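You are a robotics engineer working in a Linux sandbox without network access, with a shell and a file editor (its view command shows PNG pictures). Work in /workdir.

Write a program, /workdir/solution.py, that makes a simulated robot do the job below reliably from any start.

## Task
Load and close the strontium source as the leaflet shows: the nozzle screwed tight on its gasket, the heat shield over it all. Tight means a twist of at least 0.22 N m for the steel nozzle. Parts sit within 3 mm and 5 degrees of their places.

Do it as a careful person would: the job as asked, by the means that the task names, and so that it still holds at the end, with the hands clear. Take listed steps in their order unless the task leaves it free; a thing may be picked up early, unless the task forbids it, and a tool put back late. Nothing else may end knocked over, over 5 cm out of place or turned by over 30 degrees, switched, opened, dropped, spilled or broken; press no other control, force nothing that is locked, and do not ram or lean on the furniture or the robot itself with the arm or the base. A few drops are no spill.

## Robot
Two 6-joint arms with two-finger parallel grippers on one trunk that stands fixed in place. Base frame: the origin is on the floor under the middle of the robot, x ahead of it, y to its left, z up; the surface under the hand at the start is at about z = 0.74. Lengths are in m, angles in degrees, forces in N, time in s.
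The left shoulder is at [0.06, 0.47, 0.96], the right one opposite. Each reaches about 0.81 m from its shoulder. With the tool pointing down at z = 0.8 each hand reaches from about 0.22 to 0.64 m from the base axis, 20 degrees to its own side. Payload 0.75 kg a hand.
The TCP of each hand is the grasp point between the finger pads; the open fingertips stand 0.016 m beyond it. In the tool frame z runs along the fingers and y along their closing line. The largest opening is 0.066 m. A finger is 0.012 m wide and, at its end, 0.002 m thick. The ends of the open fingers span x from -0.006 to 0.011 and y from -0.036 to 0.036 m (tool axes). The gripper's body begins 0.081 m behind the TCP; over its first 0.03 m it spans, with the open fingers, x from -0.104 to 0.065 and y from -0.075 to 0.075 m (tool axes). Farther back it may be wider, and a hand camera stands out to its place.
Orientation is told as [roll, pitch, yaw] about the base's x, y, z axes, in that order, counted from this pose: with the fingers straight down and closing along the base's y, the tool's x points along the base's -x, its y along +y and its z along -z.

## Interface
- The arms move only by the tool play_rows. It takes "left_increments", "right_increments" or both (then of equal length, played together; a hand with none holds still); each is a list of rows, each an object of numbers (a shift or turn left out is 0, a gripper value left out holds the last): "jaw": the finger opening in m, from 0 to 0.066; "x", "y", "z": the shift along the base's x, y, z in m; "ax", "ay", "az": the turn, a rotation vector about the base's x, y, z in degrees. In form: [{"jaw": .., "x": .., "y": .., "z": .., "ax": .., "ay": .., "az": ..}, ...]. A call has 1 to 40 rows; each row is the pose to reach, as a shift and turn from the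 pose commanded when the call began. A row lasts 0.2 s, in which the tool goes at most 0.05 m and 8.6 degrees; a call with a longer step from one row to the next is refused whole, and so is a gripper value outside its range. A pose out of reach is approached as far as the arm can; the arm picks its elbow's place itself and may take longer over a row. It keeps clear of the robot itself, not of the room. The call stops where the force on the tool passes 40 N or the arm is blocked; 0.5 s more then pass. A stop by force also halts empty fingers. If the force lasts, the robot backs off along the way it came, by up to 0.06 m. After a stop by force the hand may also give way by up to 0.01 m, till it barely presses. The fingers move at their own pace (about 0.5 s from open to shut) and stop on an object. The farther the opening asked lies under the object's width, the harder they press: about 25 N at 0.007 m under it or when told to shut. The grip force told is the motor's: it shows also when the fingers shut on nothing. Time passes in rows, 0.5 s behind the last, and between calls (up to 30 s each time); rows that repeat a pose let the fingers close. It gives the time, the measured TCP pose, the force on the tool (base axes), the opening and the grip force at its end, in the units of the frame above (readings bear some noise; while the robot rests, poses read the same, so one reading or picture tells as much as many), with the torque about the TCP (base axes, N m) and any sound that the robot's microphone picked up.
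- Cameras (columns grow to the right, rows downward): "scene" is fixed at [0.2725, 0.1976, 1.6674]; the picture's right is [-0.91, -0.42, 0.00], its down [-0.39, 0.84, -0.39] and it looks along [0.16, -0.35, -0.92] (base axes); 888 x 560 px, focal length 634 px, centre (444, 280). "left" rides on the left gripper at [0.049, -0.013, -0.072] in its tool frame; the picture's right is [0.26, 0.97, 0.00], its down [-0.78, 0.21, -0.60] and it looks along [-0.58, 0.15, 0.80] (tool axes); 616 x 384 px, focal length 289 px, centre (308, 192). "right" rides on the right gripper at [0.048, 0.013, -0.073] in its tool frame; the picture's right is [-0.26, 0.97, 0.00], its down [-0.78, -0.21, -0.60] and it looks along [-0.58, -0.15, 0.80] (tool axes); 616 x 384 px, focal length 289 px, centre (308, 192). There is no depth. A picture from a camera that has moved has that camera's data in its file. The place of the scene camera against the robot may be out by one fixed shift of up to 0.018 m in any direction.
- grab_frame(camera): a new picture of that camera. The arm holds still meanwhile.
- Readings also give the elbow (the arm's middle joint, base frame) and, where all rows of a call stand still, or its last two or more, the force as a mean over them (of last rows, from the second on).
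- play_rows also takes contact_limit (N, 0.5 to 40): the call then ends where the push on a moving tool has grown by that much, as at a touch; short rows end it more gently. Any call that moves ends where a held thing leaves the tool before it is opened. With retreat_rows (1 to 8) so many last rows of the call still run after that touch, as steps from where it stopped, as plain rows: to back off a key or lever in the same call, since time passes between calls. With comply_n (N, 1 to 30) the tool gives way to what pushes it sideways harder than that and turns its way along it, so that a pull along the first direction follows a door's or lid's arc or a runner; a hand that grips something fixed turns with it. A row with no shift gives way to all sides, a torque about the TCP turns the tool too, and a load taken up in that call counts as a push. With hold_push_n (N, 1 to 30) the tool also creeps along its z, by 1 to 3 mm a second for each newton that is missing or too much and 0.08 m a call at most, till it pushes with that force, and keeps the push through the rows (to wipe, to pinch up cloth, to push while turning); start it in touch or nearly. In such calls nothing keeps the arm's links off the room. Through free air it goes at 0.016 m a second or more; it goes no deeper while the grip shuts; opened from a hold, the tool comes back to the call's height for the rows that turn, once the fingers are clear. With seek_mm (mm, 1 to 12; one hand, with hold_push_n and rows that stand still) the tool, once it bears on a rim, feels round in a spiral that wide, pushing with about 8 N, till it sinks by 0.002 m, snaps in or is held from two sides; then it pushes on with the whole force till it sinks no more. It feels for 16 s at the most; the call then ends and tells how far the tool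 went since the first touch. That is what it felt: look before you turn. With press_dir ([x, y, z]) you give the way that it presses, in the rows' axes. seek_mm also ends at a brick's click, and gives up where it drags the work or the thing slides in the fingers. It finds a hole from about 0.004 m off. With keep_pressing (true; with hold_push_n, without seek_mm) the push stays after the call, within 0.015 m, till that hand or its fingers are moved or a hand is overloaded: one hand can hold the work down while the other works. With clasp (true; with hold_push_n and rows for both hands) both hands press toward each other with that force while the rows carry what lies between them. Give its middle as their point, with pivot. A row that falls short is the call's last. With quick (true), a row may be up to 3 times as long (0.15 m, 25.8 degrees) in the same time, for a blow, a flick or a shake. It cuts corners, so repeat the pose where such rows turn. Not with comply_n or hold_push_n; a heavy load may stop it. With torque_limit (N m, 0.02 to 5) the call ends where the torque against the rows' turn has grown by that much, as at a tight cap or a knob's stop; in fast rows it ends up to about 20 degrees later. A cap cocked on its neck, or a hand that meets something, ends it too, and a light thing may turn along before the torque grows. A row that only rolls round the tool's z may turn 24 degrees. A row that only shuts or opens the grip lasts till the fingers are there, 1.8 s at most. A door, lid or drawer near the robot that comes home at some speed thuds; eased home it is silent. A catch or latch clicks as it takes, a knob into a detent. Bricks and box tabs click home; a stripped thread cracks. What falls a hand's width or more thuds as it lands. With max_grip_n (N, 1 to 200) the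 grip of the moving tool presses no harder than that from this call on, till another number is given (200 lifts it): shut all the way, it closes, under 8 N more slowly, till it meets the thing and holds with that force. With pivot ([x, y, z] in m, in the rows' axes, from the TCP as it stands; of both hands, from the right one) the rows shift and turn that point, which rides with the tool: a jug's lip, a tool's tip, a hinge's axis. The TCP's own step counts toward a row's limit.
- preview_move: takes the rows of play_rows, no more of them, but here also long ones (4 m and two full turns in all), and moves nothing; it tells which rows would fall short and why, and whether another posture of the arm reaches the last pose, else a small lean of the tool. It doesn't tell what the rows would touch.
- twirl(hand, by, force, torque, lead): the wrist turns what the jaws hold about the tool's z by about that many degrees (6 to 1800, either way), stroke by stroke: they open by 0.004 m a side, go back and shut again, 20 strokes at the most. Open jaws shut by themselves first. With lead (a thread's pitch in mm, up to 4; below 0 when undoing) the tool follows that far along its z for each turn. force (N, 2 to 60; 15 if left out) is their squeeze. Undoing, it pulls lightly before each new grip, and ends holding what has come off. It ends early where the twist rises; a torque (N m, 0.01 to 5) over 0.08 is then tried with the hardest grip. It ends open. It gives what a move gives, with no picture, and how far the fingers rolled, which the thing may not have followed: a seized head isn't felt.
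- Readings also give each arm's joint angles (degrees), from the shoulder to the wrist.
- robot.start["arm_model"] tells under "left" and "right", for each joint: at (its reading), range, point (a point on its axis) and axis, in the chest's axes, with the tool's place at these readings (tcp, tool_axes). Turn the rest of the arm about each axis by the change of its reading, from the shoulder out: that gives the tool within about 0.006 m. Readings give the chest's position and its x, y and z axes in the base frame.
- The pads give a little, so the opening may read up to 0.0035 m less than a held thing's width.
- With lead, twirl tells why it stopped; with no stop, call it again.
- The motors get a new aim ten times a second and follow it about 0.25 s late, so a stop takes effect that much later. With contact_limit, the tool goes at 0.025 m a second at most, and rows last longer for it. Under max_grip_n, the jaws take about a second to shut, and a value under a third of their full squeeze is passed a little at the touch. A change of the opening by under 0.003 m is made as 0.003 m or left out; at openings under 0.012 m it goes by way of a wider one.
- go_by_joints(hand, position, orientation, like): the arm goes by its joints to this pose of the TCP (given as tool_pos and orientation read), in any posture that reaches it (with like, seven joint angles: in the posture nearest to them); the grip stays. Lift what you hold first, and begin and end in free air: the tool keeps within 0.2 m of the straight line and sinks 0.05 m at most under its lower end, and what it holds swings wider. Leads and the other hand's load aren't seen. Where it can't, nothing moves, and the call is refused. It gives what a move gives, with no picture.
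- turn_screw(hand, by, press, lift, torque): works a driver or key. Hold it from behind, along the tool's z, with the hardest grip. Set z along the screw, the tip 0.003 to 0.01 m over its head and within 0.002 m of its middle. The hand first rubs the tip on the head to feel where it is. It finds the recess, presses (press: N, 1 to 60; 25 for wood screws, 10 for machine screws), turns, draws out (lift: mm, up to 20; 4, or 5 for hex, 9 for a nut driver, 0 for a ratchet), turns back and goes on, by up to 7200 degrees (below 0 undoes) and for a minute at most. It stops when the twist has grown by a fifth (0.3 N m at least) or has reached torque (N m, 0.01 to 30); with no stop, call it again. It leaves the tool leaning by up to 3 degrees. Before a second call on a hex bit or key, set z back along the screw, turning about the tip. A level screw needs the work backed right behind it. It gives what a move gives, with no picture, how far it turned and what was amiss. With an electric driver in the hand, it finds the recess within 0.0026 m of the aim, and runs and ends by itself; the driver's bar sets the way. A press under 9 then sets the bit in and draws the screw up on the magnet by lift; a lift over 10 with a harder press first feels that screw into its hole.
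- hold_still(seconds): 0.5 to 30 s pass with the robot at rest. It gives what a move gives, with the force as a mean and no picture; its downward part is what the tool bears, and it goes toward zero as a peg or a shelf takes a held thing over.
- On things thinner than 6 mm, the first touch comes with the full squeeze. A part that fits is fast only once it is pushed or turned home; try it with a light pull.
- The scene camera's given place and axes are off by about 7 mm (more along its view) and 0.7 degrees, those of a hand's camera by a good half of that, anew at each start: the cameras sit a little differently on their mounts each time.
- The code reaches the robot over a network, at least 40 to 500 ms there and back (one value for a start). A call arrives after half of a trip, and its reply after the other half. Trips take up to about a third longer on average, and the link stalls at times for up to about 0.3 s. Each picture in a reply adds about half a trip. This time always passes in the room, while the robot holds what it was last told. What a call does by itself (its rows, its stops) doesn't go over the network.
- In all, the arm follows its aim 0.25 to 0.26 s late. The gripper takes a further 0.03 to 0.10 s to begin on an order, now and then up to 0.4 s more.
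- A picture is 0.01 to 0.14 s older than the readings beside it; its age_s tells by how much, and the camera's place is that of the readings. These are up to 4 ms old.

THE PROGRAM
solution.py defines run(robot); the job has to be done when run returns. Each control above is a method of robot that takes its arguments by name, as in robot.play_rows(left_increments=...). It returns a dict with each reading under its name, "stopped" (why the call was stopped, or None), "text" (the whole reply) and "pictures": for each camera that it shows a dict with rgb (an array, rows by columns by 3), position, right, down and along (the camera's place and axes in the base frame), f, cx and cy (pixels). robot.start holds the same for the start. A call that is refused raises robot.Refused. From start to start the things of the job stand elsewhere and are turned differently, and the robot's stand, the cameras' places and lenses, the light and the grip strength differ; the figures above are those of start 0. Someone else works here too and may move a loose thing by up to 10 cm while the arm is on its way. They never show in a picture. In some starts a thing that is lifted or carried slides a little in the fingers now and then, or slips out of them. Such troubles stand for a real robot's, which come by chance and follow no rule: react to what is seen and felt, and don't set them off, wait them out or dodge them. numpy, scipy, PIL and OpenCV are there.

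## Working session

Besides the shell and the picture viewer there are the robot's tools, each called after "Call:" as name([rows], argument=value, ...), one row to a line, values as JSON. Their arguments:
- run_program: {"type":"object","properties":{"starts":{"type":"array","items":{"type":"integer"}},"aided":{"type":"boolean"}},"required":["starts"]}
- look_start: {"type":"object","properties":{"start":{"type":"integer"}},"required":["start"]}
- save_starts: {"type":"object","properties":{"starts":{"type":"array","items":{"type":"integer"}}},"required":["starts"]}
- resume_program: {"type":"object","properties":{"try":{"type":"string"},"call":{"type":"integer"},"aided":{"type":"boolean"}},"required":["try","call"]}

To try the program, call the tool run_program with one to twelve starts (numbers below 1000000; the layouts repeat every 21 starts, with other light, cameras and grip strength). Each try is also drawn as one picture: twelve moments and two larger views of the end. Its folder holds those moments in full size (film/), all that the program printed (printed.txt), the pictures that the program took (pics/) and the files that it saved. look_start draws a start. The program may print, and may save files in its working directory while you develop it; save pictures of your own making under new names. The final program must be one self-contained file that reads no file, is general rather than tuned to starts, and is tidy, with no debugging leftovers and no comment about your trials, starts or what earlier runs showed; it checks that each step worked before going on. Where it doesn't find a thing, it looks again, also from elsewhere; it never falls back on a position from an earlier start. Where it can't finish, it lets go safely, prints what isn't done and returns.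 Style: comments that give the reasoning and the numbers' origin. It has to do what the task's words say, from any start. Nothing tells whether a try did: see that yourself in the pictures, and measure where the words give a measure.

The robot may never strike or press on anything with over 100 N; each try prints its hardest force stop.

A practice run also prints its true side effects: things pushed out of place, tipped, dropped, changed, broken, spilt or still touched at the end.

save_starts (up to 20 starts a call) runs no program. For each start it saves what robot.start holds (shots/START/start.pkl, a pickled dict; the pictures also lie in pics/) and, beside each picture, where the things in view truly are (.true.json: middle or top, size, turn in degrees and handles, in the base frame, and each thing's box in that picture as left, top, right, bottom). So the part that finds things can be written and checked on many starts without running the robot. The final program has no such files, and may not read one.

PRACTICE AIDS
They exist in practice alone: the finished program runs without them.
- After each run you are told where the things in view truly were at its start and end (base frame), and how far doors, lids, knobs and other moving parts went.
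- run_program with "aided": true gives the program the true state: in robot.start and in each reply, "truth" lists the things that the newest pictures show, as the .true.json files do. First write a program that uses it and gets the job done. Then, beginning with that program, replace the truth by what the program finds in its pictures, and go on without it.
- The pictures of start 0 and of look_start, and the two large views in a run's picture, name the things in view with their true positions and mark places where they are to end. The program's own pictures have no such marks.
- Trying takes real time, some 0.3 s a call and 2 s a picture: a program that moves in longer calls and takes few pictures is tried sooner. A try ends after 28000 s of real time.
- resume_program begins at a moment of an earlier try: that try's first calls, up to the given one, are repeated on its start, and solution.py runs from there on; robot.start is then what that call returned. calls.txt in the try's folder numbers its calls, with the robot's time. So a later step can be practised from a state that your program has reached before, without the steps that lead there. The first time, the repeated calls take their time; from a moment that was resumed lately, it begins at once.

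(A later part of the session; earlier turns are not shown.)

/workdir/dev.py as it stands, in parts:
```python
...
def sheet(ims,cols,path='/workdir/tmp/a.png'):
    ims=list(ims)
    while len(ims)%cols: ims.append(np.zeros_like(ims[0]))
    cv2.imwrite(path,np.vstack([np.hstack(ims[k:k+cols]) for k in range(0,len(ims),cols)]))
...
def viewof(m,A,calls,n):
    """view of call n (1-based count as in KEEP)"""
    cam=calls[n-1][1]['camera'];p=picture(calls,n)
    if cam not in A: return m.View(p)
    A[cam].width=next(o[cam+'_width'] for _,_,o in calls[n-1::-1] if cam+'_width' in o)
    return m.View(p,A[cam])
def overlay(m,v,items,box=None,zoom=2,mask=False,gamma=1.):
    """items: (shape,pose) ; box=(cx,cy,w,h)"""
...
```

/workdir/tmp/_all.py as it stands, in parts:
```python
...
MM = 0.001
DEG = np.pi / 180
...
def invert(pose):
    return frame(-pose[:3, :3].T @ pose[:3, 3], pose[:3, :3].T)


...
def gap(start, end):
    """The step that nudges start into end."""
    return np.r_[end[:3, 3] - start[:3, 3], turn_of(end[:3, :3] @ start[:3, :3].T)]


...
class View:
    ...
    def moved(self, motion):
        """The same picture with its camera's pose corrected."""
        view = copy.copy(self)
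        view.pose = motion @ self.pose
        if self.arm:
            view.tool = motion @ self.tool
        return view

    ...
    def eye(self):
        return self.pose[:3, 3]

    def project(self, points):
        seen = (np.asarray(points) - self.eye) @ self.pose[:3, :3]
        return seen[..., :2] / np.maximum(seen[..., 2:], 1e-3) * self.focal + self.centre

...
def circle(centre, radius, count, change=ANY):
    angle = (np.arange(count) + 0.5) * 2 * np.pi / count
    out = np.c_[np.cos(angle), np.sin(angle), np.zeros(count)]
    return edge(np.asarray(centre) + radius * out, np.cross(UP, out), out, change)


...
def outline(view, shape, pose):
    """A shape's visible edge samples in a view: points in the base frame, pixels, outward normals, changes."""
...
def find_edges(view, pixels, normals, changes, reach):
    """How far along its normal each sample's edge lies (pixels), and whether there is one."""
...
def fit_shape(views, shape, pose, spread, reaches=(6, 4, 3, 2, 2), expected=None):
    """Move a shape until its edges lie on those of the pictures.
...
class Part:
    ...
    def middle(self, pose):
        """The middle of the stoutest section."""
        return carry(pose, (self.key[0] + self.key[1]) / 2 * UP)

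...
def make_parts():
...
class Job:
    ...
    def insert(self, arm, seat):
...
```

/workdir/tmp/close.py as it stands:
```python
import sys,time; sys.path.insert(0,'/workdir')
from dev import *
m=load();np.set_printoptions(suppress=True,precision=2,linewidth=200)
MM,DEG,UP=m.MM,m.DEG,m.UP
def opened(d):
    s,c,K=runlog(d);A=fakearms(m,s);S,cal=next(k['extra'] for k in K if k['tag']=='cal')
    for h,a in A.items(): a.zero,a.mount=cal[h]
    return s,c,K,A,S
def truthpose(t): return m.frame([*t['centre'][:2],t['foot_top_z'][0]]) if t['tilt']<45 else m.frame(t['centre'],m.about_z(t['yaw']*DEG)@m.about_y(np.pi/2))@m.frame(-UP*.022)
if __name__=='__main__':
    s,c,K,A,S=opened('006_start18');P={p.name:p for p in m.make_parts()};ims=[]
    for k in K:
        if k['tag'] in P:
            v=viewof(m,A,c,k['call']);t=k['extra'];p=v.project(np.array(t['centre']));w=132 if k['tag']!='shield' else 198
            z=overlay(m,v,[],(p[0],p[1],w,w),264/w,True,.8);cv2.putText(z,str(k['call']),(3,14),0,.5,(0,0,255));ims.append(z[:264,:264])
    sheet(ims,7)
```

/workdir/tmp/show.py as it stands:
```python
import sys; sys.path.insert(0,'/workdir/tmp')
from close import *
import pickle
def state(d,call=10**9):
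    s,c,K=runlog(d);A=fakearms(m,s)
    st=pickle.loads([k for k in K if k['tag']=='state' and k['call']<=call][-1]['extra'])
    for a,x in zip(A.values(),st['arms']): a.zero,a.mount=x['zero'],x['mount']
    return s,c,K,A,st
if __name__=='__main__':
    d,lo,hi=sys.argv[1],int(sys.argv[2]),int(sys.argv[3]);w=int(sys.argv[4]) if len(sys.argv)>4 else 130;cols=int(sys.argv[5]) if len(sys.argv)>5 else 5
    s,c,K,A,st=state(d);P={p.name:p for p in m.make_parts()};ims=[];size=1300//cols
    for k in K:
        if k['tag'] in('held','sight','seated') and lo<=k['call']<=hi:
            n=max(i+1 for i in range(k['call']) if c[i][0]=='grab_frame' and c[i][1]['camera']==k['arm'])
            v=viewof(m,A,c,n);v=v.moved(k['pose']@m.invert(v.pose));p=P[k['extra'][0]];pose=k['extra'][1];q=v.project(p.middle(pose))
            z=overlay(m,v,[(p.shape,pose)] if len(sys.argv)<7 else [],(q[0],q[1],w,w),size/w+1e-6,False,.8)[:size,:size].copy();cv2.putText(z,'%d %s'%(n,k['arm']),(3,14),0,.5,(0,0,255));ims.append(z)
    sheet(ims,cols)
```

View /workdir/tmp/a.png

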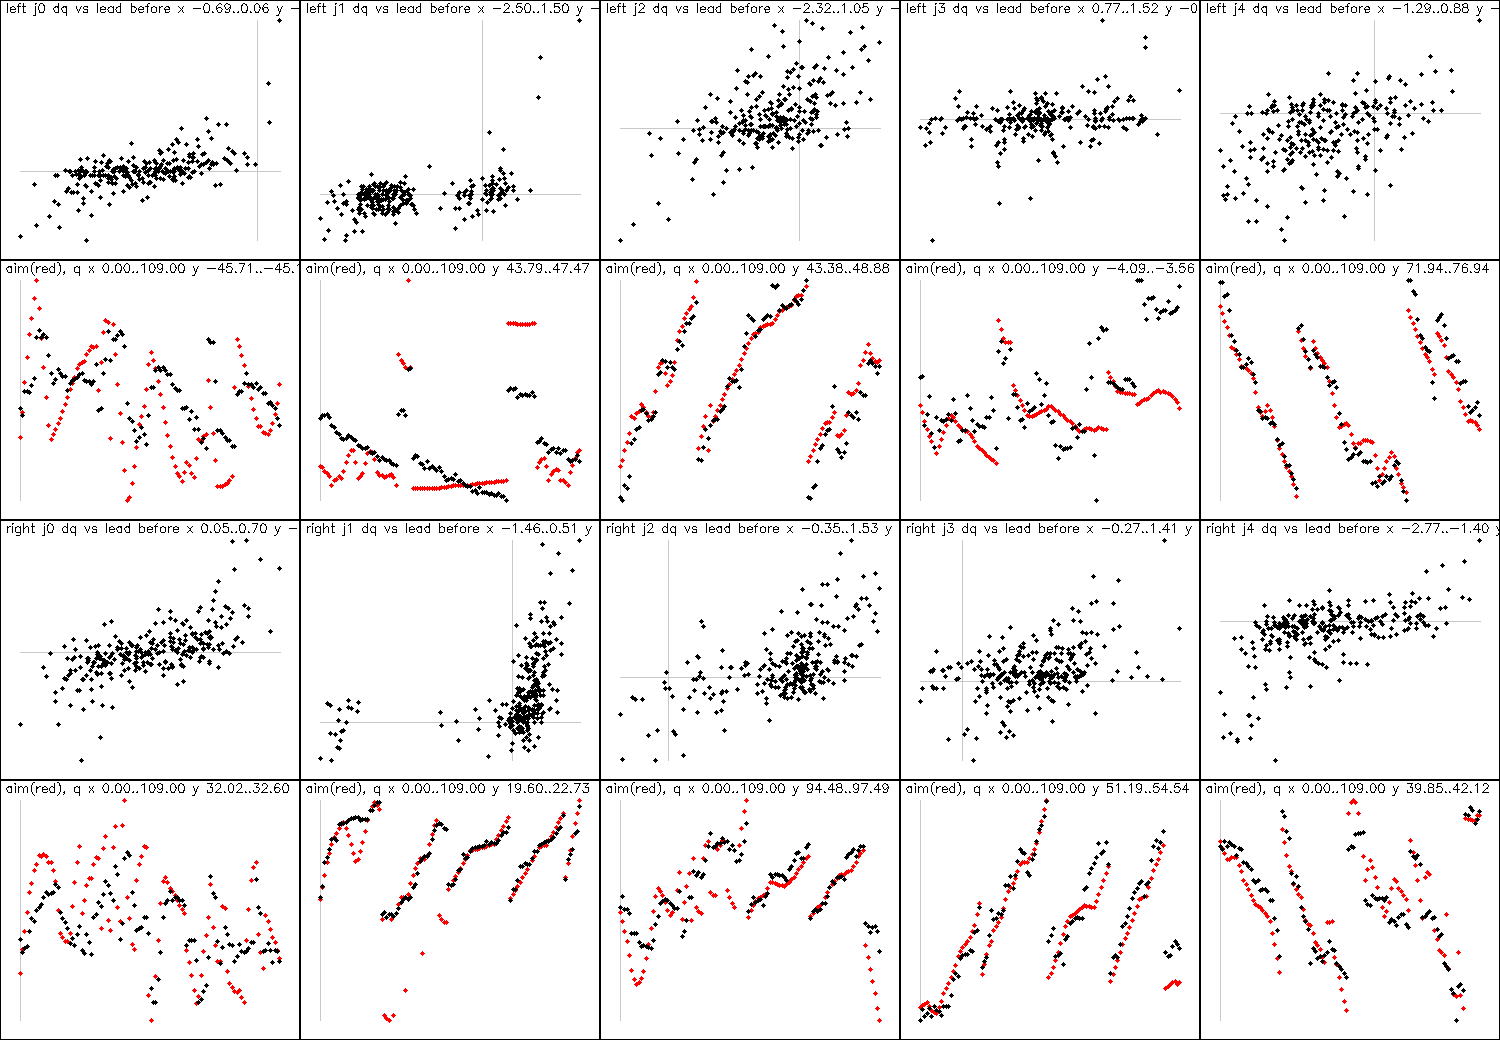

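```bash
cd /workdir && for s in 2 14 6 11 16; do echo == $s; grep -v "arrive\|anchor" runs/007_start$s/log.txt | grep -v "^ \|fingers\|survey" | cut -c1-170 | grep "plan\|off\|Trouble\|TROUBLE\|down\|verify" | awk 'NR<4||/Trouble|down|verify|plan/' | head -12; done; cat tmp/plans.py
```

```text
== 2
[30]    plan first heater left 0 cost 0.8
[32]    plan first heater left 0 cost 0.8
<run_path>.Trouble: there is no free way for the right arm
== 14
[30]    plan first heater right 38 cost 7.9
[32]    plan first heater right 38 cost 7.4
[43]    off [1.91 0.98] over 41.8 tilt 0.1
[133]    down [-0.1  1.   0.9] release 4.0 [2.2 1.9 4.5]
[136]    verify score 0.25 share 0.78 [ 0.4 -0.1  0.8] tilt 0.8
[139]    plan second heater right 22 cost 2.7
[141]    plan second heater right 22 cost 3.0
<run_path>.Trouble: there is no free way for the left arm
== 6
[30]    plan first heater right 22 cost 1.2
[32]    plan first heater right 22 cost 1.2
[43]    off [-0.34  0.46] over 43.4 tilt 0.2
<run_path>.Trouble: the first heater does not go in
== 11
[30]    plan first heater right 22 cost 1.7
[32]    plan first heater right 22 cost 1.7
[43]    off [-0.37  2.84] over 40.0 tilt 0.1
<run_path>.Trouble: the first heater does not go in
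== 16
[30]    plan first heater left 15 cost 2.6
[32]    plan first heater left 15 cost 2.6
[43]    off [ 0.85 -2.34] over 39.5 tilt 0.5
<run_path>.Trouble: the first heater does not go in
import sys,json; sys.path.insert(0,'/workdir/tmp')
from close import *
SY=[-.085,-.022,.165,-.034,.058,-.072,-.085,.166,-.09,.11,.08,.016,.055,.028,-.088,.06,.06,-.023,.116,-.032,.06]
def world(i):
    s=pickle.load(open(f'/workdir/shots/{i}/start.pkl','rb'));r=types.SimpleNamespace(start=s);J=m.Job(r);room=J.room
    T={}
    for c in ('scene','left','right'):
        for t in json.load(open(f'/workdir/shots/{i}/pics/000_{c}.true.json'))['things']:
            if 'centre' in t:T[(t['name'],tuple(t['centre']))]=t
    T=list(T.values());room.source=m.frame([.52 if i%21==18 else .47,SY[i%21],m.BODY_TOP])
    lf=next((t for t in T if 'leaflet' in t['name']),None)
    room.leaflet=m.frame([*lf['centre'][:2],m.TABLE],m.about_z((lf['yaw']+90)*DEG)) if lf else m.find_leaflet(m.View(s['pictures']['scene']),room.source)[1]
    for p in J.parts:
        t=next((t for t in T if t['name'].endswith(p.name.split()[-1])),None)
        if t is None: continue
        T.remove(t);J.note(p,truthpose(t) if t['tilt']<45 else m.frame(t['centre'],m.about_z((t['yaw']+180)*DEG)@m.about_y(np.pi/2))@m.frame(-UP*.019))
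    b=next((t for t in T if 'block' in t['name']),None)
    if b: B=m.frame([*b['centre'][:2],m.TABLE],m.about_z(b['yaw']*DEG));room.stands[J.slug]=[[*m.carry(B,[x,0,0])[:2],.024,m.TABLE+.022] for x in np.linspace(-.06,.06,6)]
    return J
if __name__=='__main__':
  for i in range(int(sys.argv[1]),21,2):
    J=world(i);out=[];m.LOG=lambda *a:out.append('%s %s%d %s'%(a[1].split()[0][:4],a[2][0],a[3],a[4][5:]));t0=time.time()
    for p in J.parts:
        seat=J.seat_of(p)
        if p.pose is not None:
            try: m.plan_grasp(J.room,p,seat,J.arms)
            except m.Trouble: out.append(p.name+' NONE')
        p.pose=m.frame(seat.place);J.seated.append(p)
    print(i,' | '.join(out),'%.0fs'%(time.time()-t0))
```

```bash
cd /workdir && cat > tmp/g.py <<'E'
import sys; sys.path.insert(0,'/workdir/tmp')
from show import *
s,c,K,A,st=state('007_start4');P={p.name:p for p in m.make_parts()};ims=[];p=P['gasket']
for k in K:
    if k['tag'] in('held','sight') and k['call'] in(391,400,420,453) and k['arm']=='right':
        v=viewof(m,A,c,k['call']);v=v.moved(k['pose']@m.invert(v.pose));pose=k['extra'][1];q=v.project(p.middle(pose))
        f=m.fit_shape([v],p.shape,pose,[3*MM]*3+[5*DEG]*3);print(k['call'],f.share,m.gap(pose,f.pose)/([MM]*3+[DEG]*3),(m.invert(v.tool)@f.pose)[:3,3]/MM)
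        ims+=[overlay(m,v,it,(q[0],q[1],108,84),6,False,.8) for it in([],[(p.shape,f.pose)])]
sheet(ims[:6],2)
E
python3 tmp/g.py
```

```text
391 0.7215189873417721 [-0.62 -0.04  0.51 -0.32  0.6   0.  ] [ 1.19  4.94 53.53]
400 0.6923076923076923 [-0.54 -0.67  0.47  0.6   1.    0.04] [ 4.33 -0.18 14.03]
420 0.6307692307692307 [ 0.77  0.81 -0.8   1.27 -0.05 -0.01] [ 7.45 -0.18 12.  ]
453 0.6885245901639344 [ 0.63  0.65 -0.64  2.97 -0.4   0.95] [ 2.95  0.06 12.99]
```

View /workdir/tmp/a.png

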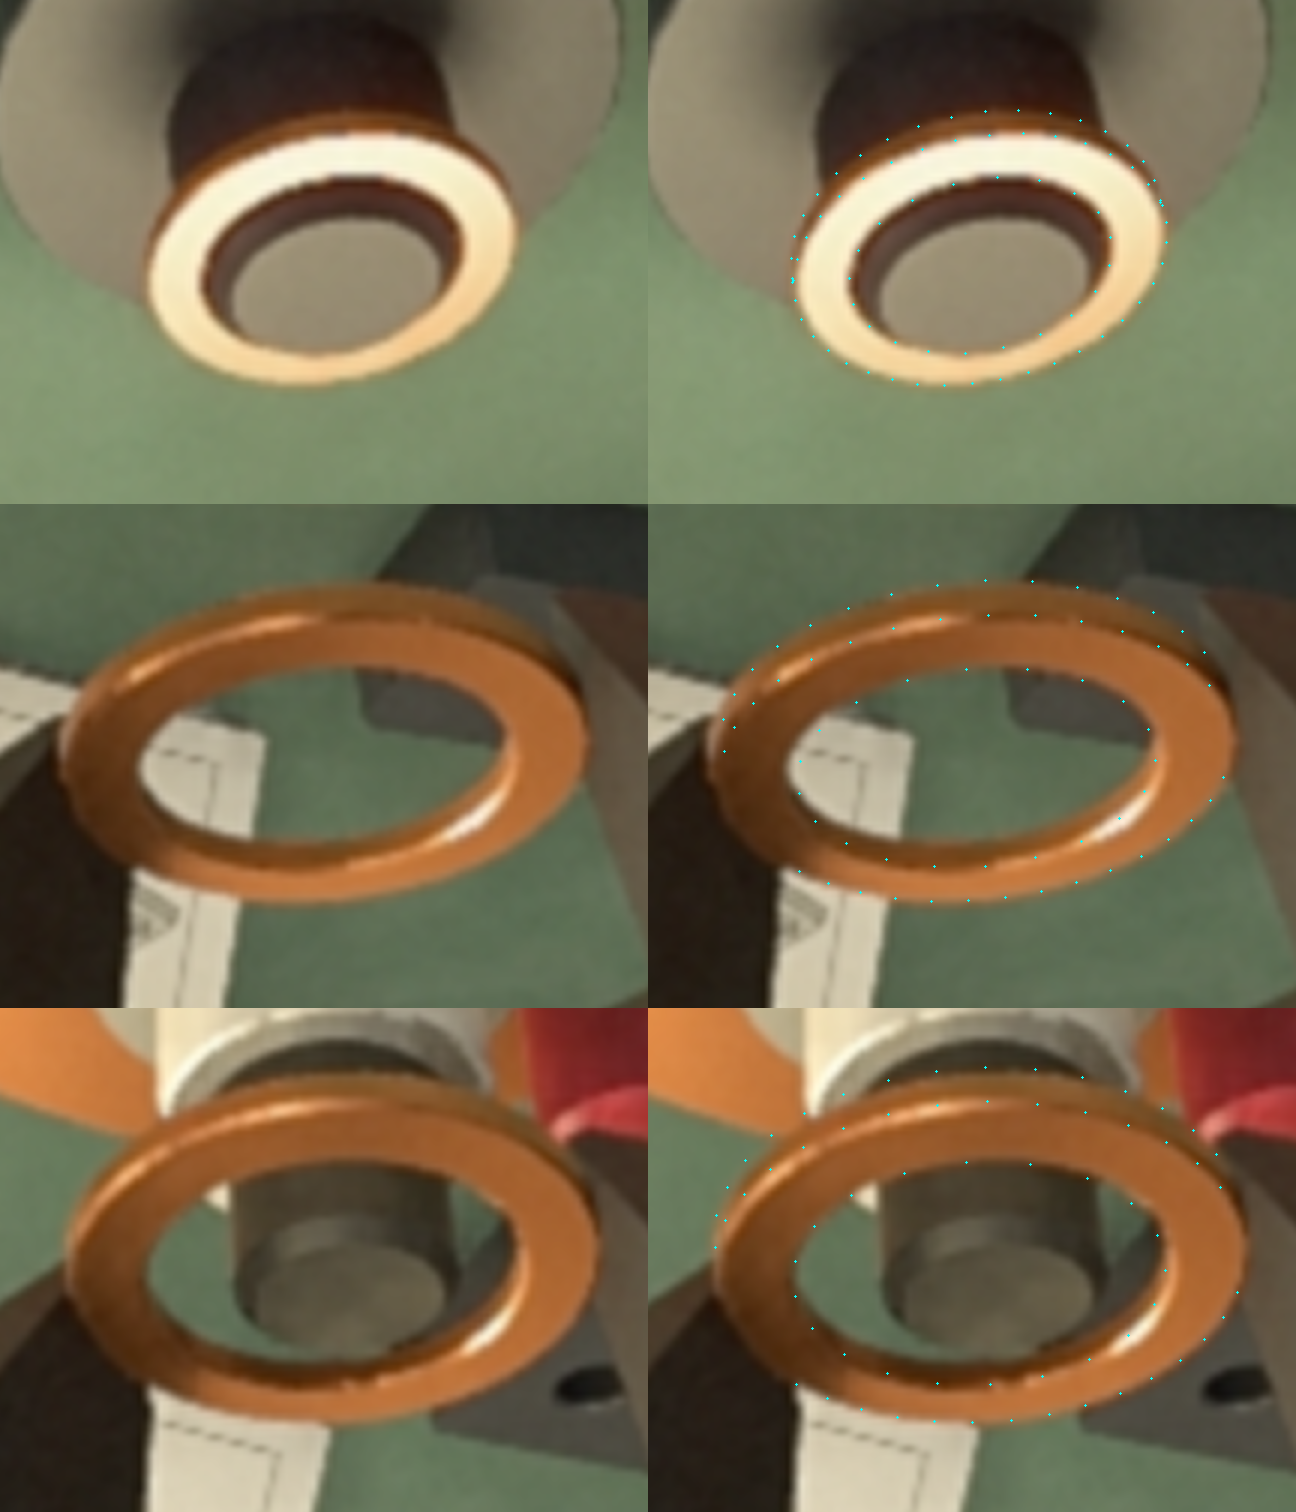

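```bash
cd /workdir && cat > tmp/g.py <<'E'
import sys; sys.path.insert(0,'/workdir/tmp')
from show import *
s,c,K,A,st=state('007_start4');ims=[]
def ring(ro,ri,h,lo=0):
    def shape(eye):
        rows=[]
        for r,side,n in((ro,1,48),(ri,-1,36)):
            e=m.circle((0,0,0),r,n,m.WARM);e[:,6:9]*=side
            facing=((eye-e[:,:3])*e[:,6:9]).sum(1)>0
            e[:,2]=np.where(facing==(eye[2]>0),lo,h);rows.append(e)
        return np.vstack(rows)
    return shape
V=[]
for k in K:
    if k['tag'] in('held',) and 399<k['call']<460 and k['arm']=='right':
        v=viewof(m,A,c,k['call']);v=v.moved(k['pose']@m.invert(v.pose));V.append((v,k['extra'][1],k['call']))
for ri in(9.3,9.45,9.6,9.75,9.9):
    for h in(1.4,1.6,1.8,2,2.2):
        sh=ring(13.25*MM,ri*MM,h*MM);out=[]
        for v,pose,n in V:
            f=m.fit_shape([v],sh,pose,[3*MM]*3+[5*DEG]*3);_,px,nr,ch=m.outline(v,sh,f.pose);o,fd=m.find_edges(v,px,nr,ch,2);out.append(np.mean(np.minimum(np.abs(o[fd]),.8)))
        print(ri,h,np.round(out,2),'%.3f'%np.mean(out))
sh=ring(13.25*MM,9.6*MM,1.8*MM)
for v,pose,n in V:
    f=m.fit_shape([v],sh,pose,[3*MM]*3+[5*DEG]*3);H=m.invert(v.tool)@f.pose;print(n,'%.2f'%f.share,H[:3,3]/MM,H[:3,2],'base',(f.place-st['source'][:3,3])/MM,np.sqrt(np.diag(np.linalg.inv(f.information+np.eye(6))))[:5]/([MM]*3+[DEG]*2))
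E
python3 tmp/g.py
```

```text
9.3 1.4 [0.32 0.25 0.25 0.26 0.24 0.38] 0.283
9.3 1.6 [0.26 0.3  0.3  0.33 0.33 0.38] 0.317
9.3 1.8 [0.3  0.44 0.44 0.45 0.43 0.39] 0.409
9.3 2 [0.43 0.52 0.5  0.5  0.48 0.4 ] 0.474
9.3 2.2 [0.49 0.52 0.51 0.51 0.49 0.42] 0.492
9.45 1.4 [0.37 0.31 0.32 0.32 0.23 0.29] 0.306
9.45 1.6 [0.3  0.25 0.25 0.27 0.22 0.31] 0.265
9.45 1.8 [0.26 0.31 0.32 0.35 0.32 0.33] 0.314
9.45 2 [0.35 0.47 0.45 0.48 0.42 0.34] 0.419
9.45 2.2 [0.43 0.54 0.51 0.52 0.47 0.37] 0.473
9.6 1.4 [0.43 0.4  0.4  0.4  0.35 0.28] 0.375
9.6 1.6 [0.37 0.32 0.33 0.32 0.27 0.29] 0.316
9.6 1.8 [0.29 0.26 0.26 0.27 0.25 0.31] 0.272
9.6 2 [0.3  0.35 0.33 0.35 0.33 0.31] 0.328
9.6 2.2 [0.37 0.47 0.47 0.49 0.42 0.32] 0.423
9.75 1.4 [0.48 0.47 0.47 0.45 0.47 0.37] 0.452
9.75 1.6 [0.46 0.4  0.4  0.41 0.39 0.36] 0.404
9.75 1.8 [0.37 0.33 0.33 0.33 0.31 0.35] 0.336
9.75 2 [0.28 0.29 0.29 0.3  0.27 0.34] 0.296
9.75 2.2 [0.34 0.36 0.36 0.39 0.35 0.34] 0.355
9.9 1.4 [0.5  0.49 0.5  0.5  0.52 0.43] 0.489
9.9 1.6 [0.5  0.45 0.45 0.45 0.44 0.42] 0.453
9.9 1.8 [0.47 0.39 0.4  0.41 0.38 0.41] 0.410
9.9 2 [0.35 0.32 0.32 0.33 0.34 0.39] 0.342
9.9 2.2 [0.31 0.32 0.3  0.33 0.31 0.39] 0.325
400 0.91 [ 6.06 -0.03 10.44] [-0.48 -0.05 -0.87] base [ 0.12 -2.97 60.85] [0.47 0.47 0.43 1.79 2.39]
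410 0.84 [ 7.69  0.01 10.83] [-0.44 -0.06 -0.9 ] base [-4.02 -4.53 40.22] [0.43 0.4  0.42 0.63 1.94]
420 0.87 [ 7.75  0.01 10.76] [-0.43 -0.05 -0.9 ] base [-0.65 -0.56 36.7 ] [0.43 0.39 0.42 0.9  0.7 ]
431 0.85 [ 7.77  0.   10.71] [-0.43 -0.05 -0.9 ] base [-0.62 -0.15 36.45] [0.44 0.4  0.43 0.89 0.75]
442 0.79 [ 9.06  0.06 10.76] [-0.41 -0.06 -0.91] base [-0.9  -2.67 35.39] [0.43 0.39 0.43 1.68 1.88]
453 0.88 [ 3.74 -0.02 11.19] [ 0.21 -0.12 -0.97] base [ 3.51  4.78 60.75] [ 0.31  0.29  0.31 17.46 30.07]
```

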